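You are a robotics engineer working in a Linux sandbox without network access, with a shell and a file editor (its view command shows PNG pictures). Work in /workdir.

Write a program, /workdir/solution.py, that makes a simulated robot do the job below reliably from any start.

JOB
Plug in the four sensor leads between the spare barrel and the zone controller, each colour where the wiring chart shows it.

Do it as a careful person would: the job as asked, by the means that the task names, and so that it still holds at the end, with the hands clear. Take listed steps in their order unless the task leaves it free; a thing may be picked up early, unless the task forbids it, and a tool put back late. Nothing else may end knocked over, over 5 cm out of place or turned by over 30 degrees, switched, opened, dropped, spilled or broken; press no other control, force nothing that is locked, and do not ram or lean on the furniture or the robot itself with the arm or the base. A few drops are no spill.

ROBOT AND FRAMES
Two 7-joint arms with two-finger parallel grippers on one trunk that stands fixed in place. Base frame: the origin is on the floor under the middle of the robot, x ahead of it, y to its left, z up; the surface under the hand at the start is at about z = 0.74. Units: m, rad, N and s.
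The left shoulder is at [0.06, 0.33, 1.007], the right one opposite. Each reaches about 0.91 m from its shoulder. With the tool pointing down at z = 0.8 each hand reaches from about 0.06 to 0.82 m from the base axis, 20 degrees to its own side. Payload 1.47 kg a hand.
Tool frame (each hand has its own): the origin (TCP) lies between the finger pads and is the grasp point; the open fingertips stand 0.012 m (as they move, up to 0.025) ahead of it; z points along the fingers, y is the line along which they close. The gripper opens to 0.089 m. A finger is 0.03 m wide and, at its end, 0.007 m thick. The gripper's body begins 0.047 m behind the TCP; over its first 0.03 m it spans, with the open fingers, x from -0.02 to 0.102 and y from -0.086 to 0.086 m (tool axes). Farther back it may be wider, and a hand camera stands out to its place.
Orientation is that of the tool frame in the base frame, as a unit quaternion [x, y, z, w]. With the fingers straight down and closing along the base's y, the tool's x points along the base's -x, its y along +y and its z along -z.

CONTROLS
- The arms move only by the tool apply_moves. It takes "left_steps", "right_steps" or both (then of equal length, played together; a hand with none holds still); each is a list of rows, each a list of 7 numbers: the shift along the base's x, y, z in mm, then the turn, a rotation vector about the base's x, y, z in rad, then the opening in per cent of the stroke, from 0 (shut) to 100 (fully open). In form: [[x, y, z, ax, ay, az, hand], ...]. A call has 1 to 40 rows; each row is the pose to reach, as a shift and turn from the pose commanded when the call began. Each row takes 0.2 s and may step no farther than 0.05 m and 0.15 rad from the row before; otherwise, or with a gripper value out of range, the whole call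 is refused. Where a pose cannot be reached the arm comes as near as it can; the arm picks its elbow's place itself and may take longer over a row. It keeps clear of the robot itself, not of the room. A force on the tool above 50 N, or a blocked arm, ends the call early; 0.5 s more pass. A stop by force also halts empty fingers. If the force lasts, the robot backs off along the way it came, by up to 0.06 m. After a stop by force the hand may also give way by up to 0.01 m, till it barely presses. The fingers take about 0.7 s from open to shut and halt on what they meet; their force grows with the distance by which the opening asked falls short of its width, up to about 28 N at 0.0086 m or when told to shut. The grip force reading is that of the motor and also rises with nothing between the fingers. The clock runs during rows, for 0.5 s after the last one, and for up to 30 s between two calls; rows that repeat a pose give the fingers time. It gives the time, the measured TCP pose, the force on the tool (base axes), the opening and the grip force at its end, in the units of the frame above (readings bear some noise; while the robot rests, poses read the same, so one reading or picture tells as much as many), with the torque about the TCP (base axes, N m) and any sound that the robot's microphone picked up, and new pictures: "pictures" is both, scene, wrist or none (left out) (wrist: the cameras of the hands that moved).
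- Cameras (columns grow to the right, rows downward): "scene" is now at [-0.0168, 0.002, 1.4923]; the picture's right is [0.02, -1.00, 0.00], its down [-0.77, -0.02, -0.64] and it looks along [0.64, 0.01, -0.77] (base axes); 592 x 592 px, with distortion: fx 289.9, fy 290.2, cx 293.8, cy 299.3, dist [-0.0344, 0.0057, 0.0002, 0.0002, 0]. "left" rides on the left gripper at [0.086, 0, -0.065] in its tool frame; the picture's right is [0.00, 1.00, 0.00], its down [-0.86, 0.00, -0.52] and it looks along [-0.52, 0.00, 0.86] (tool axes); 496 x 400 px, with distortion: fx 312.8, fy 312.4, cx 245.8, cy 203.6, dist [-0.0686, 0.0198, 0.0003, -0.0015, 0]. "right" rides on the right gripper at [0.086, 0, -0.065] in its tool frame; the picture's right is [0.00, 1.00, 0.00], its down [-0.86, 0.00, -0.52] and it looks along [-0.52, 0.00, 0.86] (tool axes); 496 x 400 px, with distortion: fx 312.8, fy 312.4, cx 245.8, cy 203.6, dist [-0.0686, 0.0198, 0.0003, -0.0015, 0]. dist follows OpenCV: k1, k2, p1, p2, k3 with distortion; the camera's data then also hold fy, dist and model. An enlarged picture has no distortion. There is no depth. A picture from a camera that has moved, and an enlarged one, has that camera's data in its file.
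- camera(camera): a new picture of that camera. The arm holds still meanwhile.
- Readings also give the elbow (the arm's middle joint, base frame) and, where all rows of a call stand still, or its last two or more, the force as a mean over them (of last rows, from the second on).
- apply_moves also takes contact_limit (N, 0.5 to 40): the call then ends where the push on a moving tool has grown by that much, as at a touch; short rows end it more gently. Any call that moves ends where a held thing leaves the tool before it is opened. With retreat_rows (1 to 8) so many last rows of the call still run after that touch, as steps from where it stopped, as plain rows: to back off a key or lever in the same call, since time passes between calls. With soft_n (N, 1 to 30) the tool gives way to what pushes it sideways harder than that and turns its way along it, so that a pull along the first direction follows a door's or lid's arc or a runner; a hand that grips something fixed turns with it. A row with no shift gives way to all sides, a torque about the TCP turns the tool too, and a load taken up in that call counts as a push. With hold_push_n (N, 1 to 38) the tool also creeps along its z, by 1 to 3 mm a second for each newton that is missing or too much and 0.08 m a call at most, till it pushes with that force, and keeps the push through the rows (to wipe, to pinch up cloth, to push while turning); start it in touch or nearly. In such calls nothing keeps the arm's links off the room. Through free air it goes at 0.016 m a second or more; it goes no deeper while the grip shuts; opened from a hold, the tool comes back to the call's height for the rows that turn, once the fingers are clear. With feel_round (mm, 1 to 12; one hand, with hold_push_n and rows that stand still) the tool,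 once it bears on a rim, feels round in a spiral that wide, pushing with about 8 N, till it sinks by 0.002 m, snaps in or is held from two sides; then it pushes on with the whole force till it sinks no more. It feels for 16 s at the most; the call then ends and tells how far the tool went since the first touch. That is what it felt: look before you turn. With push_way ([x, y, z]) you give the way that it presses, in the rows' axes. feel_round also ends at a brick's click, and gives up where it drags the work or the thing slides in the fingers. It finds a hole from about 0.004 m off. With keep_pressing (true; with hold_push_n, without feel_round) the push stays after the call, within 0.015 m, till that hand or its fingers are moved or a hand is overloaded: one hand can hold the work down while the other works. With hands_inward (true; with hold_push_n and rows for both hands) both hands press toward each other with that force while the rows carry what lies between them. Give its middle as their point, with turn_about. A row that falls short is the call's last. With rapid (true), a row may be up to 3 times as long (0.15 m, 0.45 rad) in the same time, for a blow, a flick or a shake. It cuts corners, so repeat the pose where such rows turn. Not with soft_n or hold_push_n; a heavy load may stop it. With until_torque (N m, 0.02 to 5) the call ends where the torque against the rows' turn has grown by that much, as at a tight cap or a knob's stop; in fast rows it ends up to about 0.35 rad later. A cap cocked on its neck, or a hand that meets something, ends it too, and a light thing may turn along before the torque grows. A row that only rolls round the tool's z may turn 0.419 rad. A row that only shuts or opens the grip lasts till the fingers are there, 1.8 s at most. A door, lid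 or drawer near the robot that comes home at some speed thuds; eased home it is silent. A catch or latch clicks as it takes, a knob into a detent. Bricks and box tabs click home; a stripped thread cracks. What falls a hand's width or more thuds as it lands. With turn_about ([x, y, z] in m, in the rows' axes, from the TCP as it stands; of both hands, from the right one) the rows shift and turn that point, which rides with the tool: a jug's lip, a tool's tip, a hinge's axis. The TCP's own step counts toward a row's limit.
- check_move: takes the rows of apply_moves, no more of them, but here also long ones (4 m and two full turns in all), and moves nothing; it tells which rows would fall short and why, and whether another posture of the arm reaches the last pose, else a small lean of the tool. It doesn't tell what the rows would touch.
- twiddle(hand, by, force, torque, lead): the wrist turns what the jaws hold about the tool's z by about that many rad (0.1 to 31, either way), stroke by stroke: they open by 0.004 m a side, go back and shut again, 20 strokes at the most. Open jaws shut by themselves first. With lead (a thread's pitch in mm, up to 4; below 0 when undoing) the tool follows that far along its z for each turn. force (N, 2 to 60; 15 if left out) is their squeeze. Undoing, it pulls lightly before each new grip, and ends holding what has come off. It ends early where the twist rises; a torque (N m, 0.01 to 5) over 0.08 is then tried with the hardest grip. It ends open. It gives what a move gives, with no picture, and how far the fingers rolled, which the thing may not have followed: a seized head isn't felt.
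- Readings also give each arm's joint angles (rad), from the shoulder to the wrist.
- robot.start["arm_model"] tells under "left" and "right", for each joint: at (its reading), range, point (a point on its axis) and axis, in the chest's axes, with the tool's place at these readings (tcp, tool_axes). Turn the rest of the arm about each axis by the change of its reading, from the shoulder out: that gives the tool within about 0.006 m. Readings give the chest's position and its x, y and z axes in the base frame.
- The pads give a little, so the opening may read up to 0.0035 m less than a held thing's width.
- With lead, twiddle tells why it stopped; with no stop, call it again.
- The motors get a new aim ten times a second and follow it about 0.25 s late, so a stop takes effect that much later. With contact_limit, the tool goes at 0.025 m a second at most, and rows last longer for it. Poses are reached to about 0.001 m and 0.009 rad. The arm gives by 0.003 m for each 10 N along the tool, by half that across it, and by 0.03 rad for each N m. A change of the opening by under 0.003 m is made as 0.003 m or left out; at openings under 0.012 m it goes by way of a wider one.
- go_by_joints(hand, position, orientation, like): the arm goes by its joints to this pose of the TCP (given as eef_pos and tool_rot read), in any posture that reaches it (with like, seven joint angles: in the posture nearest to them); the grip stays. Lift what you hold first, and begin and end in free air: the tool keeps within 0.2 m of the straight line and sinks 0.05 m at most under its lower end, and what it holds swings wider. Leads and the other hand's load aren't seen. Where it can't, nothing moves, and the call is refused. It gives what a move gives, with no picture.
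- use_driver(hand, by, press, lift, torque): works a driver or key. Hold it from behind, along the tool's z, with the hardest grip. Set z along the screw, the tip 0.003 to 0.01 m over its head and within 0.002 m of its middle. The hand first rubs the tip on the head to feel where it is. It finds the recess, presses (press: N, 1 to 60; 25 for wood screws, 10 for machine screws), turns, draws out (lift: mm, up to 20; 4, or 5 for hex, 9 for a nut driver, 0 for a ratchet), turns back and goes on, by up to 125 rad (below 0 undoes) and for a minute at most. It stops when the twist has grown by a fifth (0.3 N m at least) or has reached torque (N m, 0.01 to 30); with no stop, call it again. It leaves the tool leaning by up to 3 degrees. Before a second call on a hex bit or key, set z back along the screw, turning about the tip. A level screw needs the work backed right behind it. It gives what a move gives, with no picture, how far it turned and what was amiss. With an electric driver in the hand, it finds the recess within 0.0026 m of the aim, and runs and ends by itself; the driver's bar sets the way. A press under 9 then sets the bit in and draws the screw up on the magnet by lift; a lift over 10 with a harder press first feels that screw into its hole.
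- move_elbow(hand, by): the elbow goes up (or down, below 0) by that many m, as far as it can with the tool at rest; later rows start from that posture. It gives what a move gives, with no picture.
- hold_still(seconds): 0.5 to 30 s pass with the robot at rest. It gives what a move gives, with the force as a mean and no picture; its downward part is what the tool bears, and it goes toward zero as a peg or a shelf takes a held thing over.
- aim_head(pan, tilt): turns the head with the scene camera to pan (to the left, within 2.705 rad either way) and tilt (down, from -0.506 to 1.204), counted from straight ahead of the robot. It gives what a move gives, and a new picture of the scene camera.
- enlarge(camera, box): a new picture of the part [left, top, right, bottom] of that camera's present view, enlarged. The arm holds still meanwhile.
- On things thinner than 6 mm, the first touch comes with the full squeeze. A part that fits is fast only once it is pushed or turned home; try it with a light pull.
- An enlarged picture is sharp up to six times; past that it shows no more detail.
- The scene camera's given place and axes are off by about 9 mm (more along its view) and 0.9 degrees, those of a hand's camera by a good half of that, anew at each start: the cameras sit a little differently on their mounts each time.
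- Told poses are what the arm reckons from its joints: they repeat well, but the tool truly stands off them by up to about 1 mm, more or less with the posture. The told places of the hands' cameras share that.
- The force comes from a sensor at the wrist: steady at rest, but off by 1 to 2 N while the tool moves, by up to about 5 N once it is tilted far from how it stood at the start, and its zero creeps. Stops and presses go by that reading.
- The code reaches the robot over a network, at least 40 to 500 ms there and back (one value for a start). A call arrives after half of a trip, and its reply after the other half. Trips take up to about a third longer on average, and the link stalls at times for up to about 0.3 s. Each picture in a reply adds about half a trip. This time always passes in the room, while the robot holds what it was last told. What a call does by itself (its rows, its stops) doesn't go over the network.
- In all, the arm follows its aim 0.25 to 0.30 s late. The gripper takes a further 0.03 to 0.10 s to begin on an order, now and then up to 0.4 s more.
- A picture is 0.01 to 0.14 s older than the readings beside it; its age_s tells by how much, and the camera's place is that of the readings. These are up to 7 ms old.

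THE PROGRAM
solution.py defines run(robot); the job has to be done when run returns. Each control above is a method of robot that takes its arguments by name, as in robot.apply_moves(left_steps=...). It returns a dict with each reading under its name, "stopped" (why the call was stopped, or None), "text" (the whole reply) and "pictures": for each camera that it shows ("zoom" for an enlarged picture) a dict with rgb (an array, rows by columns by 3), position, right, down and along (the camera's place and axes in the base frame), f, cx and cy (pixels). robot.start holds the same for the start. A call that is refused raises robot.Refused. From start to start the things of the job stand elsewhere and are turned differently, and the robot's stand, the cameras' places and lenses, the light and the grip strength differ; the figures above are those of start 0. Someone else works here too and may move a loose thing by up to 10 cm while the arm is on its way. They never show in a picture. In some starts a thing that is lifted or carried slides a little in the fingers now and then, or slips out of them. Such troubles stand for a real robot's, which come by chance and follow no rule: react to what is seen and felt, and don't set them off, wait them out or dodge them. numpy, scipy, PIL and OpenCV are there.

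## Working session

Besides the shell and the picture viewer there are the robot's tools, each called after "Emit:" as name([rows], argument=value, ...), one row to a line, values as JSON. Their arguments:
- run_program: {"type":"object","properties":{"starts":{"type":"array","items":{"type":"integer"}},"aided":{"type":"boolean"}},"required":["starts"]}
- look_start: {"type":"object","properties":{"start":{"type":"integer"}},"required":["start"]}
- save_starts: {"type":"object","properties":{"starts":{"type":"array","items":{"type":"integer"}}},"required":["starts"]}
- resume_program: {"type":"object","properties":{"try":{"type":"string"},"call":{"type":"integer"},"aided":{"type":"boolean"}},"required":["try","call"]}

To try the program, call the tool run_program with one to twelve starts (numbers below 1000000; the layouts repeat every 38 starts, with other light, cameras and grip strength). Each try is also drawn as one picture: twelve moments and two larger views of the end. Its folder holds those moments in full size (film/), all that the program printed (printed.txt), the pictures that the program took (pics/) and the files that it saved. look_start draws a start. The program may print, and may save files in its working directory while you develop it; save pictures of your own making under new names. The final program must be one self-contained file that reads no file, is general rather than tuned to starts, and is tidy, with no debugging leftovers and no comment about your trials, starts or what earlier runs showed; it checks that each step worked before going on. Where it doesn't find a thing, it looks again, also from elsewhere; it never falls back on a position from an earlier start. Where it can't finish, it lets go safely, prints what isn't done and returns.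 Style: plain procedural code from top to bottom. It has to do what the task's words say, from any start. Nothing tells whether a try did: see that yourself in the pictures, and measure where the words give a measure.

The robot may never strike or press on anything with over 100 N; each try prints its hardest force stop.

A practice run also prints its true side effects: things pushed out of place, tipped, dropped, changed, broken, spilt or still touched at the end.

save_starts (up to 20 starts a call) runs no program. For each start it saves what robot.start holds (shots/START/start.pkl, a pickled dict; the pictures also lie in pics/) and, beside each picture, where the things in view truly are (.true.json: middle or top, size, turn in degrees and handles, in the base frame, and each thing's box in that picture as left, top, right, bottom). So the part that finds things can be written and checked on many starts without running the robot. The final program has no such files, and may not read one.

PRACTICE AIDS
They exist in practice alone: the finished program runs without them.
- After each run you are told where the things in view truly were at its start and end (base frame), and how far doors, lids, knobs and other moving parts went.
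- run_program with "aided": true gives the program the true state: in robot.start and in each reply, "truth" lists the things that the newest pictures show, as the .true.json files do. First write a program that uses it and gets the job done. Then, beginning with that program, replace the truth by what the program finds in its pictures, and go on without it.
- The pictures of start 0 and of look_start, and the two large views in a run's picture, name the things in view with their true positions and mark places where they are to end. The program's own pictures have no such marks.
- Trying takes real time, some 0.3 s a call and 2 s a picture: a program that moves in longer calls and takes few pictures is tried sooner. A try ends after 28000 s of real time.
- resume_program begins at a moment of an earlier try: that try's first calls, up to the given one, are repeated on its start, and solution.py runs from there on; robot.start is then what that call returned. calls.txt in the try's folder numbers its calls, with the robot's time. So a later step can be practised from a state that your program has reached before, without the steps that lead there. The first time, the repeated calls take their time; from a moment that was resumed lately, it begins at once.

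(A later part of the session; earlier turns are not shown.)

View /workdir/tmp/a.png

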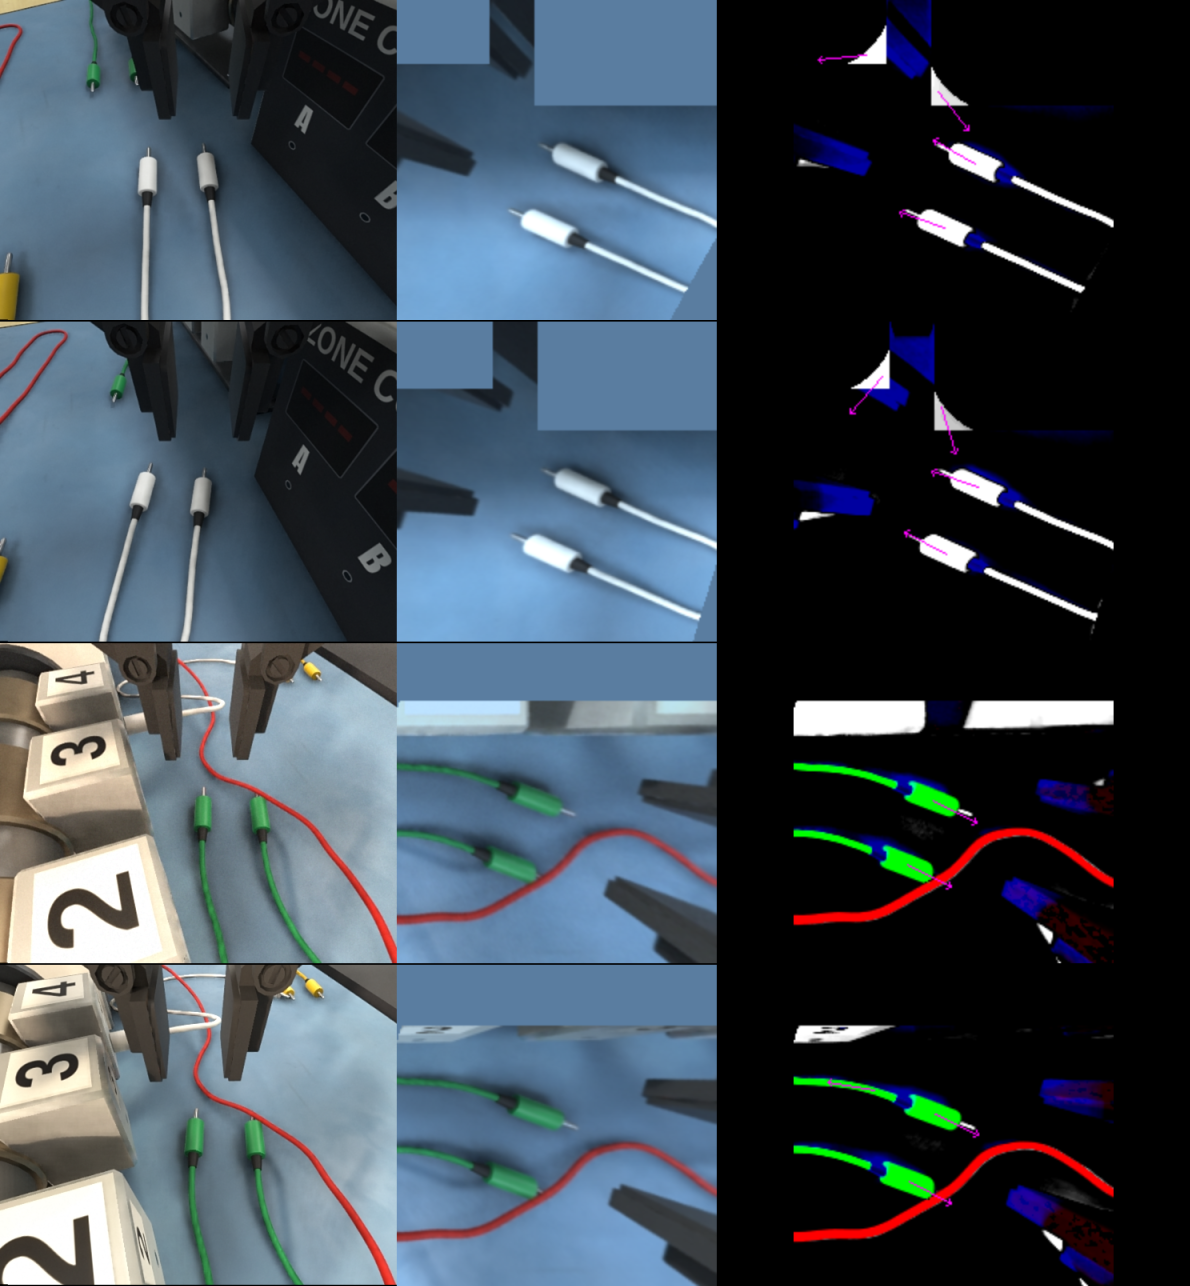

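```bash
cd /workdir; ls; ls src tmp runs; wc -l src/*
```

```text
pics
runs
shots
solution.py
src
start0
tmp
runs:
002_start1
004_start0
005_start0
006_start0
007_start0
008_start0
008_start1
008_start10
008_start11
008_start2
008_start3
008_start4
008_start5
008_start6
008_start7
008_start8
008_start9
009_start12
009_start13
009_start14
009_start15
009_start16
009_start17
009_start18
009_start19
009_start20
009_start21
009_start22
009_start23
010_start0
011_start0
012_start0
013_start0
013_start14
013_start19

src:
dev_a.py
dev_b.py
p1_geom.py
p2_fix.py
p3_cal.py
p4_leads.py
p5_move.py
p6_act.py
p7_plan.py

tmp:
a.png
b.png
cal.pkl
cal0.pkl
col.py
data.py
fing.pkl
fing.py
geo.py
kin.py
lib0.py
m0.png
m12.png
m24.png
m36.png
mont.py
stats.py
t_cal.py
t_cal2.py
t_cal3.py
t_fing.py
t_fix.py
t_fix2.py
t_h.py
t_plug.py
t_tri.py
tile.py
tri.py
   27 src/dev_a.py
   12 src/dev_b.py
   68 src/p1_geom.py
  114 src/p2_fix.py
   38 src/p3_cal.py
  104 src/p4_leads.py
  112 src/p5_move.py
   92 src/p6_act.py
   14 src/p7_plan.py
  581 total
```

```bash
cd /workdir/src; cat p1_geom.py p2_fix.py p3_cal.py
```

```text
"""Plugs the four sensor leads in between the spare barrel and the zone controller."""
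import cv2
import numpy as np
from scipy import ndimage
from scipy.optimize import least_squares, linear_sum_assignment
from scipy.spatial.transform import Rotation

BENCH_Z = 0.740
PLUG_Z = BENCH_Z + 0.0065          # axis of a plug that lies on the bench


# ---------------------------------------------------------------- geometry and pictures

def unit(angle):
    """Level unit vector for a heading in degrees."""
    return np.array([np.cos(np.radians(angle)), np.sin(np.radians(angle)), 0.0])


def wrap(angle):
    return (angle + 180.0) % 360.0 - 180.0


def place(points, poses):
    """Points of a thing (n, 3) at each of its poses (..., [x, y, heading]) in the base frame."""
    poses = np.asarray(poses, float)[..., None, :]
    cos, sin = np.cos(np.radians(poses[..., 2])), np.sin(np.radians(poses[..., 2]))
    x, y, z = np.asarray(points, float).T
    return np.stack([poses[..., 0] + cos * x - sin * y, poses[..., 1] + sin * x + cos * y, z + 0 * cos], -1)


def grid(centre, spans, steps):
    """All combinations of values within spans of centre."""
    axes = [c + s * np.arange(-round(w / s), round(w / s) + 1) for c, w, s in zip(centre, spans, steps)]
    return np.stack(np.meshgrid(*axes, indexing="ij"), -1).reshape(-1, len(axes))


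def axes_of(view):
    return np.array([view["right"], view["down"], view["along"]], float)


def project(view, points):
    """Pixels (column, row) of points in a picture."""
    local = (np.asarray(points) - view["position"]) @ axes_of(view).T
    depth = np.maximum(local[..., 2], 1e-3)
    x, y = local[..., 0] / depth, local[..., 1] / depth
    if view.get("dist") is not None:
        k1, k2, p1, p2, k3 = view["dist"]
        r = x * x + y * y
        gain = 1 + r * (k1 + r * (k2 + r * k3))
        x, y = x * gain + 2 * p1 * x * y + p2 * (r + 2 * x * x), y * gain + p1 * (r + 2 * y * y) + 2 * p2 * x * y
    return np.stack([view["cx"] + view["f"] * x, view["cy"] + view.get("fy", view["f"]) * y], -1)


def sample(image, pixels):
    """Values of a one-channel image at pixels (..., [column, row])."""
    return ndimage.map_coordinates(image, [pixels[..., 1], pixels[..., 0]], order=1, mode="nearest")


def blur(image, sigma):
    return cv2.GaussianBlur(image.astype(np.float32), (0, 0), sigma)


def correlation(values, pattern):
    values = values - values.mean(-1, keepdims=True)
    pattern = pattern - pattern.mean()
    return values @ pattern / (np.linalg.norm(values, axis=-1) * np.linalg.norm(pattern) + 1e-9)


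# ---------------------------------------------------------------- barrel, controller and chart
# A fixture's frame: origin on the floor under the middle of its row of sockets, x into the sockets.

SOCKETS = {"barrel": "1234", "controller": "ABCD"}
PITCH = {"barrel": 0.066, "controller": 0.058}
SOCKET_Z = {"barrel": BENCH_Z + 0.062, "controller": BENCH_Z + 0.038}
HALF_WIDTH = {"barrel": 0.147, "controller": 0.123}
FOOT = {"barrel": 0.026, "controller": 0.0}      # where it begins on the bench, behind the sockets
fixtures = {}    # pose [x, y, heading] of each, once found
COLOURS = ("red", "yellow", "green", "white")


def socket_points(fixture):
    return np.array([[0.0, (1.5 - k) * PITCH[fixture], SOCKET_Z[fixture]] for k in range(4)])


def fixture_pattern(fixture):
    """Points on the fixture's front and top, and about how bright each is."""
    points, shades = [], []
    for y in np.arange(-HALF_WIDTH[fixture] + 0.003, HALF_WIDTH[fixture], 0.006):
        side = min(abs(y - socket_points(fixture)[:, 1]))
        if fixture == "controller":
            spots = [(0, z, 0.0 if side < 0.024 and 0.074 < z < 0.102 else 0.15) for z in np.arange(0.004, 0.112, 0.008)]
            spots += [(x, 0.125, 1.0 if side < 0.017 and 0.01 < x < 0.038 else 0.8) for x in np.arange(0.004, 0.06, 0.008)]
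            spots += [(-0.005, 0.0, 0.3), (-0.012, 0.0, 0.3)]
        else:
            spots = [(0, z, 0.65 if side < 0.02 else 0.2) for z in np.arange(0.05, 0.1, 0.008)]
            spots += [(x, 0.102, 0.65 if side < 0.006 else 0.95) for x in np.arange(0.004, 0.033, 0.008) if side < 0.02]
            spots += [(0.07, 0.105, 0.1 if abs(y) > 0.132 else 0.55), (0.055, 0.1, 0.1 if abs(y) > 0.132 else 0.55)]
            spots += [(0.02, 0.0, 0.3), (0.012, 0.0, 0.3)]
        points += [[x, y, BENCH_Z + z] for x, z, _ in spots]
        shades += [shade for _, _, shade in spots]
    return np.array(points), np.array(shades)


def find_fixture(view, fixture):
    """Rough pose of a fixture in the head camera's picture, and how well it matches."""
    points, shades = fixture_pattern(fixture)
    grey = blur(view["rgb"].min(2), view["f"] * 0.003)
    pose = [0.58, 0.0, 0.0]
    for spans, steps in (((0.22, 0.45, 0), (0.006, 0.006, 1)), ((0.012, 0.012, 12), (0.002, 0.002, 2))):
        poses = grid(pose, spans, steps)
        scores = correlation(sample(grey, project(view, place(points, poses))), shades)
        pose = poses[scores.argmax()]
    return pose, scores.max()


def find_sockets(view, fixture, pose):
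    """Exact pose of a fixture from its four holes in a hand camera's picture, and how well they match."""
    radii = np.repeat([0.0009, 0.0023, 0.004, 0.0058], 8)
    turn = np.arange(32) * np.pi / 4 + np.repeat(np.arange(4), 8) * np.pi / 8
    rings = np.stack([0 * radii, radii * np.cos(turn), radii * np.sin(turn)], -1)
    shades = np.repeat([0.3, 1.0, 0.0, 0.0] if fixture == "controller" else [0.0, 0.4, 1.0, 1.0], 8)
    points = (socket_points(fixture)[:, None] + rings).reshape(-1, 3)
    grey, best = blur(view["rgb"].mean(2), 0.6), np.r_[pose, 0.0]
    for spans, steps in (((0.045, 0.04, 4, 0), (0.0015, 0.001, 1, 1)), ((0.004, 0.001, 1, 0.003), (0.0005, 0.0005, 0.25, 0.0005))):
        poses = grid(best, spans, steps)
        scores = np.concatenate([
            correlation(sample(grey, project(view, place(points, part[:, :3]) + part[:, None, 3:] * [0, 0, 1])).reshape(-1, 4, 32),
                        shades).mean(1) for part in np.array_split(poses, 8)])
        best = poses[scores.argmax()]
    return best[:3], scores.max()


def glyph_shape(mask):
    x, y, width, height = cv2.boundingRect(mask)
    return blur(cv2.resize(mask[y:y + height, x:x + width].astype(np.float32), (16, 24), interpolation=cv2.INTER_AREA), 1.0).ravel()


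def read_glyphs(masks, names):
    """Which of the names each glyph shows; every name occurs once."""
    match = [[correlation(glyph_shape(mask), glyph_shape(cv2.putText(
        np.zeros((140, 140), np.uint8), name, (20, 110), cv2.FONT_HERSHEY_SIMPLEX, 4, 1, 18))) for name in names] for mask in masks]
    rows, columns = linear_sum_assignment(match, maximize=True)
    return columns, np.array(match)[rows, columns].min()


def read_chart(view, middle):
    """For each colour the socket (0 to 3) on the barrel and on the controller; None if the chart isn't legible."""
    z, y = np.meshgrid(np.arange(0.25, -0.25, -0.001), np.arange(0.35, -0.35, -0.001), indexing="ij")
    pixels = project(view, middle + np.stack([0 * y, y, z], -1)).astype(np.float32)
    sheet = cv2.remap(view["rgb"], pixels, None, cv2.INTER_LINEAR).astype(np.float32)
    light = blur(sheet.max(2), 0.8)
    paper = cv2.morphologyEx(light, cv2.MORPH_CLOSE, np.ones((25, 25)))
    ink = cv2.morphologyEx(np.uint8((light < 0.5 * paper) & (paper > 0.55 * np.percentile(light, 90))), cv2.MORPH_OPEN, np.ones((3, 3)))
    count, labels, boxes, centres = cv2.connectedComponentsWithStats(ink)
    glyphs = []
    for k in range(1, count):
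        left, top, width, height = boxes[k, :4]
        around = np.s_[max(top - 5, 0):top + height + 5, max(left - 9, 0):left + width + 9]
        beside = labels[around] != k
        if (22 < height < 48 and 5 < width < height and ink[around][beside].mean() < 0.03
                and np.percentile(light[around][beside], 30) > 0.6 * paper[around].max()):
            glyphs.append(k)
    columns = [sorted((j for j in glyphs if abs(centres[j, 0] - centres[k, 0]) < 20), key=lambda j: centres[j, 1]) for k in glyphs]
    columns = sorted({tuple(column) for column in columns if len(column) == 4}, key=lambda column: centres[column[0], 0])
    if len(columns) != 2:
        return None
    (digits, digit_match), (letters, letter_match) = [
        read_glyphs([np.uint8(labels == k) for k in column], names) for column, names in zip(columns, SOCKETS.values())]
    bars = []
    for start, end in zip(centres[list(columns[0])], centres[list(columns[1])]):
        line = np.linspace(start, end, 41)[8:-8]
        strips = np.log(np.array([[np.median(sample(sheet[..., c], line + [0, dz])) for c in range(3)] for dz in range(-6, 7)]) + 6)
        strips = strips - np.log(np.median(sheet[light > 0.9 * np.percentile(light, 90)], 0) + 6)
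        tints = -np.diff(strips)
        bars.append(tints[np.linalg.norm(tints, axis=1).argmax()])
    wanted = np.array([[1.4, 0.0], [0.2, 1.2], [-1.1, 0.5], [0.0, 0.0]])
    rows = linear_sum_assignment(np.linalg.norm(wanted[:, None] - np.array(bars), axis=2))[1]
    if min(digit_match, letter_match) < 0.3:
        return None
    return {colour: {"barrel": int(digits[row]), "controller": int(letters[row])} for colour, row in zip(COLOURS, rows)}


# ---------------------------------------------------------------- hand cameras

# Edges of a wide open finger: from, to (mm, tool frame) and the way off the finger.
FINGER_EDGES = [((14.9, 52.0, -3.0), (14.9, 51.9, 10.0), (0, 1, 0)), ((14.9, 47.4, 11.9), (14.9, 50.4, 11.9), (0, 0, 1)),
                ((11.0, 44.1, 10.9), (-11.0, 44.2, 10.9), (0, -1, 0)), ((-15.5, 44.9, 7.0), (-15.5, 44.9, -16.0), (0, -1, 0))]


def corrected(view, error):
    """The picture with its camera shifted and turned by a mounting error, given in the camera's axes."""
    axes = axes_of(view)
    right, down, along = Rotation.from_rotvec(error[3:]).as_matrix() @ axes
    return dict(view, position=view["position"] + error[:3] @ axes, right=right, down=down, along=along)


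def fit_mount(view):
    """A hand camera's mounting error from a picture of its open fingers (camera's place in the tool frame).
    Also gives how clearly the fingers stand out."""
    rows = [np.array([a + share * (b - a), b - a, off]) * [1, side, 1] / 1000
            for a, b, off in np.array(FINGER_EDGES) for side in (1, -1) for share in np.linspace(0, 1, 8)]
    points, along, off = np.moveaxis(np.array(rows), 1, 0)
    pixels = project(view, points)
    across = (project(view, points + 0.1 * along) - pixels)[:, ::-1] * [1, -1]
    across *= np.sign(np.sum(across * (project(view, points + off) - pixels), 1))[:, None]
    across /= np.linalg.norm(across, axis=1, keepdims=True)
    grey, shift, roll = blur(view["rgb"].max(2), 0.8), np.zeros(3), 0.0
    for span, step, rolls, gap in ((0.018, 0.001, [0], 3), (0.003, 0.0005, range(-4, 5), 2), (0.0008, 0.0002, (-0.5, 0, 0.5), 1.2)):
        shifts, best = grid(shift, (span,) * 3, (step,) * 3), (-np.inf,)
        for angle in roll + 0.004 * np.array(rolls):
            pixels = project(corrected(view, np.array([0, 0, 0, 0, 0, angle])), points - shifts[:, None])
            inside = sample(grey, pixels - gap * across)
            rise = sample(grey, pixels + gap * across) - inside
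            contrast = (rise / (abs(rise) + 60)).mean(1)
            if contrast.max() > best[0]:
                best = contrast.max(), shifts[contrast.argmax()], angle
        clearness, shift, roll = best
    return np.r_[axes_of(view) @ shift, 0, 0, roll], clearness
```

```bash
cd /workdir/src; cat p4_leads.py p5_move.py
```

```text
# ---------------------------------------------------------------- leads on the bench
# A plug's frame: origin in the middle of its coloured body, x toward the pin.

HUES = {"red": (8, 30, 0.25, 0.8), "yellow": (76, 24, 0.45, 1.0), "green": (140, 35, 0.2, 0.6)}
CELL = 0.001


def patch(xs, ys):
    """Points at plug height, given in millimetres."""
    return np.array([[x / 1000, y / 1000, PLUG_Z] for x in xs for y in ys])


def is_blue(rgb):
    red, green, blue = np.moveaxis(rgb.astype(np.float32) + 4, -1, 0)
    return (blue > 1.16 * red) & (blue > 0.97 * green) & (blue > 45)


def colour_layers(tint, bright):
    """How much each cell looks like each lead, from its log colour and its brightness against the bench."""
    a, b = tint[..., 0] - tint[..., 1], tint[..., 1] - tint[..., 2]
    strength, hue = np.hypot(a, b), np.degrees(np.arctan2(b, a))
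    layers = {name: np.clip((strength - low) / (high - low), 0, 1) * (abs(wrap(hue - middle)) < width)
              for name, (middle, width, low, high) in HUES.items()}
    layers["white"] = np.clip((bright - 0.15) / 0.3, 0, 1) * np.clip((0.7 - strength) / 0.15, 0, 1) * (b > -0.05)
    return {name: layer.astype(np.float32) for name, layer in layers.items()}


def disc(diameter):
    return cv2.getStructuringElement(cv2.MORPH_ELLIPSE, (diameter, diameter))


def in_frame(points, pose):
    """Level coordinates of points as seen from a pose: ahead, and to the left."""
    offset = np.asarray(points)[..., :2] - pose[:2]
    return offset @ unit(pose[2])[:2], offset @ unit(pose[2] + 90)[:2]


def bench_map(views, low, high):
    """The bench between two corners as seen from straight above, with one layer for each lead."""
    x, y = np.meshgrid(np.arange(low[0], high[0], CELL), np.arange(low[1], high[1], CELL), indexing="ij")
    points = np.stack([x, y, np.full_like(x, PLUG_Z)], -1)
    tint, margin, blue = np.zeros(points.shape, np.float32), np.zeros(x.shape), np.zeros(x.shape, bool)
    for view in views:
        pixels = project(view, points).astype(np.float32)
        inside = np.minimum(pixels, np.array(view["rgb"].shape[1::-1]) - 1 - pixels).min(-1)
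        rgb = cv2.remap(blur(view["rgb"], 0.6), pixels, None, cv2.INTER_LINEAR)
        bare = is_blue(rgb) & (inside > 0)
        if bare.sum() > 500:
            best = inside > margin
            tint[best] = np.log((rgb[best] + 6) / (np.median(rgb[bare], 0) + 6))
            margin[best], blue[best] = inside[best], bare[best]
    hidden = margin <= 0
    for fixture, pose in fixtures.items():
        ahead, left = in_frame(points, pose)
        hidden |= (ahead > FOOT[fixture] - 0.009) & (abs(left) < HALF_WIDTH[fixture] + 0.022)
    tint[hidden] = 0
    around = cv2.medianBlur(np.clip(128 + 60 * tint, 0, 255).astype(np.uint8), 49)
    bright = tint - (around.astype(np.float32) - 128) / 60
    layers = colour_layers(tint, bright[..., 0])
    other = cv2.dilate(cv2.morphologyEx(np.uint8(~blue & ~hidden), cv2.MORPH_OPEN, disc(41)), disc(5)) > 0
    for colour, layer in layers.items():
        bulky = cv2.dilate(cv2.morphologyEx(np.uint8(layer > 0.3), cv2.MORPH_OPEN, disc(37)), disc(15)) > 0
        layer[bulky | (other & (colour == "white"))] = 0
    return {"low": np.array(low[:2]), "points": points, "blue": blue & ~hidden, "other": np.float32(other), "tint": tint,
            "dark": np.clip((-bright.max(-1) - 0.2) / 0.5, 0, 1), **layers}


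def cells(bench, points):
    """Where points lie in a map, as (column, row)."""
    return ((np.asarray(points)[..., :2] - bench["low"]) / CELL)[..., ::-1]


def find_plugs(bench, colour):
    """Plugs of one colour in a map, the clearest first: each as [x, y, heading]."""
    body, dark = blur(bench[colour], 1.5), blur(bench["dark"], 1.0)
    parts = ((body, patch(range(-12, 13, 3), (-4.5, 0, 4.5)), 1.0),
             (body, patch(range(-12, 13, 4), (-10, 10)), -0.5),
             (body, patch((-18, 18), (-5, -3, 3, 5)), -0.4),
             (dark, patch((-22, -20, -18), (0,)), 0.5))

    def scores_at(poses):
        return sum(weight * sample(layer, cells(bench, place(points, poses))).mean(-1) for layer, points, weight in parts)

    thick = blur(bench[colour], 3.0)
    found = []
    for _ in range(12):
        row, column = np.unravel_index(thick.argmax(), thick.shape)
        if thick[row, column] < 0.55:
            break
        cv2.circle(thick, (int(column), int(row)), 9, 0, -1)
        pose = [*(bench["low"] + CELL * np.array([row, column])), 0.0]
        for spans, steps in (((0.009, 0.009, 180), (0.003, 0.003, 12)), ((0.003, 0.003, 12), (0.001, 0.001, 3)),
                             ((0.001, 0.001, 3), (0.0005, 0.0005, 1))):
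            poses = grid(pose, spans, steps)
            scores = scores_at(poses)
            pose = poses[scores.argmax()]
        found.append((scores.max(), pose))
    plugs = []
    for score, pose in sorted(found, key=lambda item: -item[0]):
        if score > 0.8 and all(np.linalg.norm(pose[:2] - other[:2]) > 0.012 for other in plugs):
            plugs.append(np.array([pose[0], pose[1], wrap(pose[2]), score]))
    return plugs


# ---------------------------------------------------------------- moving and looking

HANDS = {"barrel": "left", "controller": "right"}
SIDE = {"left": 1.0, "right": -1.0}
arms = {}        # for each hand: the commanded position, yaw, lean, rotation and grip, and its camera's error
head = {}        # the head camera's error, and a wide picture from where it now looks
latest = {}      # the last readings


def tool_rotation(yaw, lean):
    """Fingers down, camera behind as seen along yaw; lean tips the fingers forward (degrees)."""
    return Rotation.from_euler("ZY", [yaw, 180.0 - lean], degrees=True)


def take_readings(hand):
    """Goes on from where the hand is measured to be, as the robot does after a stop."""
    arm = arms[hand]
    arm["position"] = np.array(latest[hand + "_eef_pos"], float)
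    arm["rotation"] = Rotation.from_quat(latest[hand + "_tool_rot"])
    yaw, pitch, _ = (arm["rotation"] * tool_rotation(0, 0).inv()).as_euler("ZYX", degrees=True)
    arm["yaw"], arm["lean"] = arm["yaw"] + wrap(yaw - arm["yaw"]), -pitch


def rows_along(hand, poses, grip):
    arm = arms[hand]
    return [[*(1000 * (pose[:3] - arm["position"])).tolist(),
             *(tool_rotation(*pose[3:]) * arm["rotation"].inv()).as_rotvec().tolist(), float(grip)] for pose in poses]


def move(robot, hand, position=None, yaw=None, lean=None, grip=None, step=0.035, settle=0, **options):
    """Moves a hand in a straight line; what isn't given stays. Tells whether the move ran to its end."""
    arm = arms[hand]
    start = np.r_[arm["position"], arm["yaw"], arm["lean"]]
    goal = np.r_[start[:3] if position is None else position, start[3] if yaw is None else yaw, start[4] if lean is None else lean]
    arm["grip"] = arm["grip"] if grip is None else grip
    count = int(max(np.linalg.norm(goal[:3] - start[:3]) / step, np.linalg.norm(goal[3:] - start[3:]) / 7.0)) + 1
    path = np.r_[np.linspace(start, goal, count + 1)[1:], np.tile(goal, (settle, 1))]
    for poses in np.array_split(path, max(len(path) // 40, int(abs(goal[3] - start[3]) // 160)) + 1):
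        latest.update(robot.apply_moves(**{hand + "_steps": rows_along(hand, poses, arm["grip"])}, **options))
        arm.update(position=poses[-1, :3], yaw=poses[-1, 3], lean=poses[-1, 4], rotation=tool_rotation(*poses[-1, 3:]))
        if latest["stopped"] or "out of reach" in latest["text"]:
            take_readings(hand)
            return False
    return True


def hand_view(robot, hand):
    return corrected(robot.camera(camera=hand)["pictures"][hand], arms[hand]["error"])


def park(robot, hand):
    """Takes a hand up and aside, out of the head camera's way."""
    arm = arms[hand]
    if arm["position"][2] < BENCH_Z + 0.15:
        move(robot, hand, [*arm["position"][:2], BENCH_Z + 0.15])
    move(robot, hand, [0.30, 0.46 * SIDE[hand], BENCH_Z + 0.31], yaw=0.0, lean=0.0)


def calibrate(robot, hand, position):
    """Finds how the hand's camera truly sits, from its open fingers against the bench."""
    move(robot, hand, position, yaw=0.0, lean=0.0, grip=100, settle=4)
    view = robot.camera(camera=hand)["pictures"][hand]
    to_tool = Rotation.from_quat(latest[hand + "_tool_rot"]).inv()
    right, down, along = to_tool.apply(axes_of(view))
    arms[hand]["error"], clearness = fit_mount(
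        dict(view, position=to_tool.apply(view["position"] - latest[hand + "_eef_pos"]), right=right, down=down, along=along))
    return clearness


def head_zoom(robot, wide, points):
    """An enlarged picture of the head camera that takes in these points."""
    pixels = np.clip(project(wide, points), 0, np.array(wide["rgb"].shape[1::-1]) - 1)
    box = [int(v) for v in (*pixels.min(0), *pixels.max(0))]
    return corrected(robot.enlarge(camera="scene", box=box)["pictures"]["zoom"], head["error"])


def find_station(robot):
    """Finds the barrel and the controller, sets the cameras right and reads the chart. Gives the wiring, or None."""
    for pan, tilt in ((0.0, 0.95), (0.2, 0.85), (-0.2, 0.85)):
        for hand in SIDE:
            park(robot, hand)
        wide = robot.aim_head(pan=pan, tilt=tilt)["pictures"]["scene"]
        rough = {fixture: find_fixture(wide, fixture) for fixture in SOCKETS}
        if min(match for _, match in rough.values()) < 0.6:
            continue
        fixtures.clear()
        for fixture, (pose, _) in rough.items():
            hand = HANDS[fixture]
            for ahead, left in ((-0.24, 0.0), (-0.20, -0.08 * SIDE[hand]), (-0.27, -0.04 * SIDE[hand])):
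                if calibrate(robot, hand, place([[ahead, left, BENCH_Z + 0.09]], pose)[0]) > 0.35:
                    break
            for ahead, height in ((-0.107, 0.158), (-0.125, 0.15), (-0.09, 0.17)):
                move(robot, hand, place([[ahead, 0, BENCH_Z + height]], pose)[0], lean=20.0, settle=4)
                exact, match = find_sockets(hand_view(robot, hand), fixture, pose)
                if match > 0.55:
                    fixtures[fixture] = exact
                    break
            park(robot, hand)
        if len(fixtures) < 2:
            continue
        told, true = [np.array([[*poses[fixture][:2], BENCH_Z + 0.09] for fixture in SOCKETS])
                      for poses in ({name: pose for name, (pose, _) in rough.items()}, fixtures)]
        head["error"] = least_squares(lambda e: np.r_[(project(corrected(wide, e), true) - project(wide, told)).ravel(),
                                                      e / ([0.005] * 3 + [0.01] * 3)], np.zeros(6), x_scale=0.01).x
        head["wide"] = corrected(wide, head["error"])
        chart = np.r_[true.mean(0)[:2], BENCH_Z + 0.24] + 0.19 * unit(fixtures["controller"][2])
        wiring = read_chart(head_zoom(robot, head["wide"], chart + [[0, y, z] for y in (-0.28, 0.28) for z in (-0.2, 0.2)]), chart)
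        if wiring:
            return wiring
    return None
```

```bash
cd /workdir/src; cat p6_act.py p7_plan.py dev_a.py dev_b.py
```

```text
# ---------------------------------------------------------------- handling plugs

LEAN = 6.0                         # keeps the gripper's body off the controller when a plug is home
GRIP_BACK = 0.011                  # from the middle of a plug's body back to the TCP
GRIP_Z = BENCH_Z + 0.0270          # fingertips just clear of the bench
HOVER_Z = BENCH_Z + 0.11
PIN_TIP = 0.038                    # from the TCP to the tip of the pin
PIN_LENGTH = 0.014
GAP = 28                           # opening for taking a plug and letting it go, per cent


def shoulder(hand):
    return np.array([0.06, 0.33 * SIDE[hand]])


def wrist_yaw(hand, point, heading):
    """The heading as the one yaw, of those a full turn apart, that this wrist reaches there."""
    away = point[:2] - shoulder(hand)
    middle = np.degrees(np.arctan2(away[1], away[0])) + 175.0 * SIDE[hand]
    return middle + wrap(heading - middle)


def holds_plug(hand):
    return 0.0105 < latest[hand + "_opening"] < 0.015


def take_plug(robot, hand, colour, pose):
    """Looks at a plug from close by, grips it and lifts it. Gives how far its axis is under the TCP, or None."""
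    for _ in range(2):
        spot = pose[:2] - GRIP_BACK * unit(pose[2])[:2]
        if not move(robot, hand, [*spot, HOVER_Z], wrist_yaw(hand, spot, pose[2]), LEAN, GAP, settle=3):
            return None
        bench = bench_map([hand_view(robot, hand)], pose[:2] - 0.08, pose[:2] + 0.08)
        near = [plug for plug in find_plugs(bench, colour)
                if np.linalg.norm(plug[:2] - pose[:2]) < 0.025 and abs(wrap(plug[2] - pose[2])) < 40]
        if not near:
            return None
        seen = min(near, key=lambda plug: np.linalg.norm(plug[:2] - pose[:2]))
        settled = np.linalg.norm(seen[:2] - pose[:2]) < 0.012 and abs(wrap(seen[2] - pose[2])) < 12
        pose = seen
        if settled:
            break
    spot = pose[:2] - (GRIP_BACK + 0.001) * unit(pose[2])[:2]
    yaw = arms[hand]["yaw"] + wrap(pose[2] - arms[hand]["yaw"])
    down = move(robot, hand, [*spot, HOVER_Z - 0.015], yaw)
    down = down and move(robot, hand, [*spot, GRIP_Z + 0.014], step=0.005, contact_limit=6)
    if down:
        move(robot, hand, [*spot, GRIP_Z], step=0.0015, settle=1, contact_limit=2.5)
        move(robot, hand, grip=0)
    drop = latest[hand + "_eef_pos"][2] - PLUG_Z
    move(robot, hand, [*arms[hand]["position"][:2], HOVER_Z], step=0.02)
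    if down and holds_plug(hand):
        return drop
    move(robot, hand, grip=GAP)
    return None


def push_along(robot, hand, way, distance, force):
    """Goes slowly along a way till the push has grown by force. Tells whether a snap was heard."""
    move(robot, hand, arms[hand]["position"] + distance * way, step=0.00101, contact_limit=force)
    return "snap" in latest["text"]


def insert_plug(robot, hand, fixture, socket, drop):
    """Carries the held plug to a socket and pushes it home. Tells whether it went home; it is still held then."""
    pose = fixtures[fixture]
    way = unit(pose[2])
    touch = place(socket_points(fixture), pose)[socket] - PIN_TIP * way + [0, 0, drop]
    move(robot, hand, [*(touch - 0.03 * way)[:2], HOVER_Z], pose[2], step=0.02)
    move(robot, hand, touch - 0.012 * way, step=0.01, settle=1)
    for radius in (5, 9):
        if not holds_plug(hand):
            return False
        move(robot, hand, touch - 0.008 * way, pose[2], LEAN, settle=2)
        push_along(robot, hand, way, 0.02, 3)
        start = arms[hand]["position"]
        latest.update(robot.apply_moves(**{hand + "_steps": [[0.0] * 7] * 2}, hold_push_n=10, feel_round=radius, push_way=way.tolist()))
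        take_readings(hand)
        snapped = "snap" in latest["text"]
        if (arms[hand]["position"] - start) @ way > 0.002:
            for force in (18, 26, 34):
                snapped = snapped or push_along(robot, hand, way, 0.01 + force * 0.0005, force)
            return snapped
    return False


def let_go(robot, hand):
    """Opens the fingers a little and lifts the hand straight off."""
    move(robot, hand, grip=GAP)
    move(robot, hand, [*arms[hand]["position"][:2], max(HOVER_Z, arms[hand]["position"][2] + 0.04)], step=0.015)


def survey(robot):
    """Takes the hands out of the way and maps the bench with the head camera."""
    for hand in SIDE:
        park(robot, hand)
    face = max(pose[0] for pose in fixtures.values())
    low, high = (face - 0.36, fixtures["controller"][1] - 0.30), (face + 0.03, fixtures["barrel"][1] + 0.27)
    halves = np.linspace(low[1], high[1], 3)
    views = [head_zoom(robot, head["wide"], [[x, y, PLUG_Z] for x in (low[0], high[0]) for y in (a - 0.01, b + 0.01)])
             for a, b in zip(halves, halves[1:])]
    bench = bench_map(views, low, high)
    bench["views"] = views
    return bench


import pickle
LOG=open('log.txt','w')
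def log(*a): print(*a,file=LOG,flush=True)
def init(robot):
    latest.update(robot.start); head['error']=np.zeros(6)
    for h in SIDE:
        arms[h]={'yaw':0.0,'grip':100,'error':np.zeros(6)}; take_readings(h)
def extra(r): return [l[:150] for l in r['text'].split('\n') if not l.startswith(('left_','right_','time','chest','head','left joints','right joints'))]
class Spy:
    def __init__(s,r): s.r=r; s.start=r.start; s.Refused=r.Refused; s.n=0
    def __getattr__(s,k):
        def f(**a):
            r=getattr(s.r,k)(**a); s.n+=1
            if k=='apply_moves':
                h='left' if 'left_steps' in a else 'right'; o={x:v for x,v in a.items() if 'steps' not in x and x!='push_way'}
                if o or extra(r): log('   ',s.n,r['time'],h[0],o,r[h+'_eef_pos'],np.round((Rotation.from_quat(r[h+'_tool_rot'])*tool_rotation(0,0).inv()).as_euler('ZYX',degrees=True),1),'F',r[h+'_contact_force'],'o',r[h+'_opening'],r[h+'_gripper_force'],extra(r))
            return r
        return f
SHOTS=[]
def shot(b,text,marks=()):
    im=np.ascontiguousarray(np.clip(np.exp(b['tint'])*[90,125,160],0,255).astype(np.uint8))
    for p,col in marks:
        q=cells(b,place(patch((0,35),(0,)),p[:3])).astype(int); cv2.arrowedLine(im,tuple(map(int,q[0])),tuple(map(int,q[1])),col,2)
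    im=np.ascontiguousarray(im[::-1,::-1]); cv2.putText(im,f'{len(SHOTS)} {text}',(5,im.shape[0]-8),0,.9,(255,255,255),2); SHOTS.append(im)
    H,W=SHOTS[0].shape[:2]; M=np.zeros((H*((len(SHOTS)+2)//3),W*3,3),np.uint8)
    for k,i in enumerate(SHOTS): M[k//3*H:k//3*H+H,k%3*W:k%3*W+W]=i[:H,:W]
    cv2.imwrite('maps.png',cv2.resize(M,None,fx=.55,fy=.55,interpolation=cv2.INTER_AREA)[...,::-1])
def run(robot):
    robot=Spy(robot); init(robot)
    wiring=find_station(robot); log(wiring,fixtures,head['error'].round(4))
    for colour,first in (('white','barrel'),('yellow','barrel'),('red','controller'),('green','barrel')):
        for fixture in sorted(SOCKETS,key=lambda f:f!=first):
            b=survey(robot); pl=sorted(find_plugs(b,colour)[:2],key=lambda p:-p[0]); hand=HANDS[fixture]
            shot(b,f'{colour} {fixture}',[(p,(255,0,255)) for p in pl[:1]]); log(colour,fixture,np.round(pl,3).tolist())
            if not pl: continue
            d=take_plug(robot,hand,colour,pl[0]); log('drop',d)
            if d is None: continue
            log('inserted',insert_plug(robot,hand,fixture,wiring[colour][fixture],d)); let_go(robot,hand)
    shot(survey(robot),'end')
```

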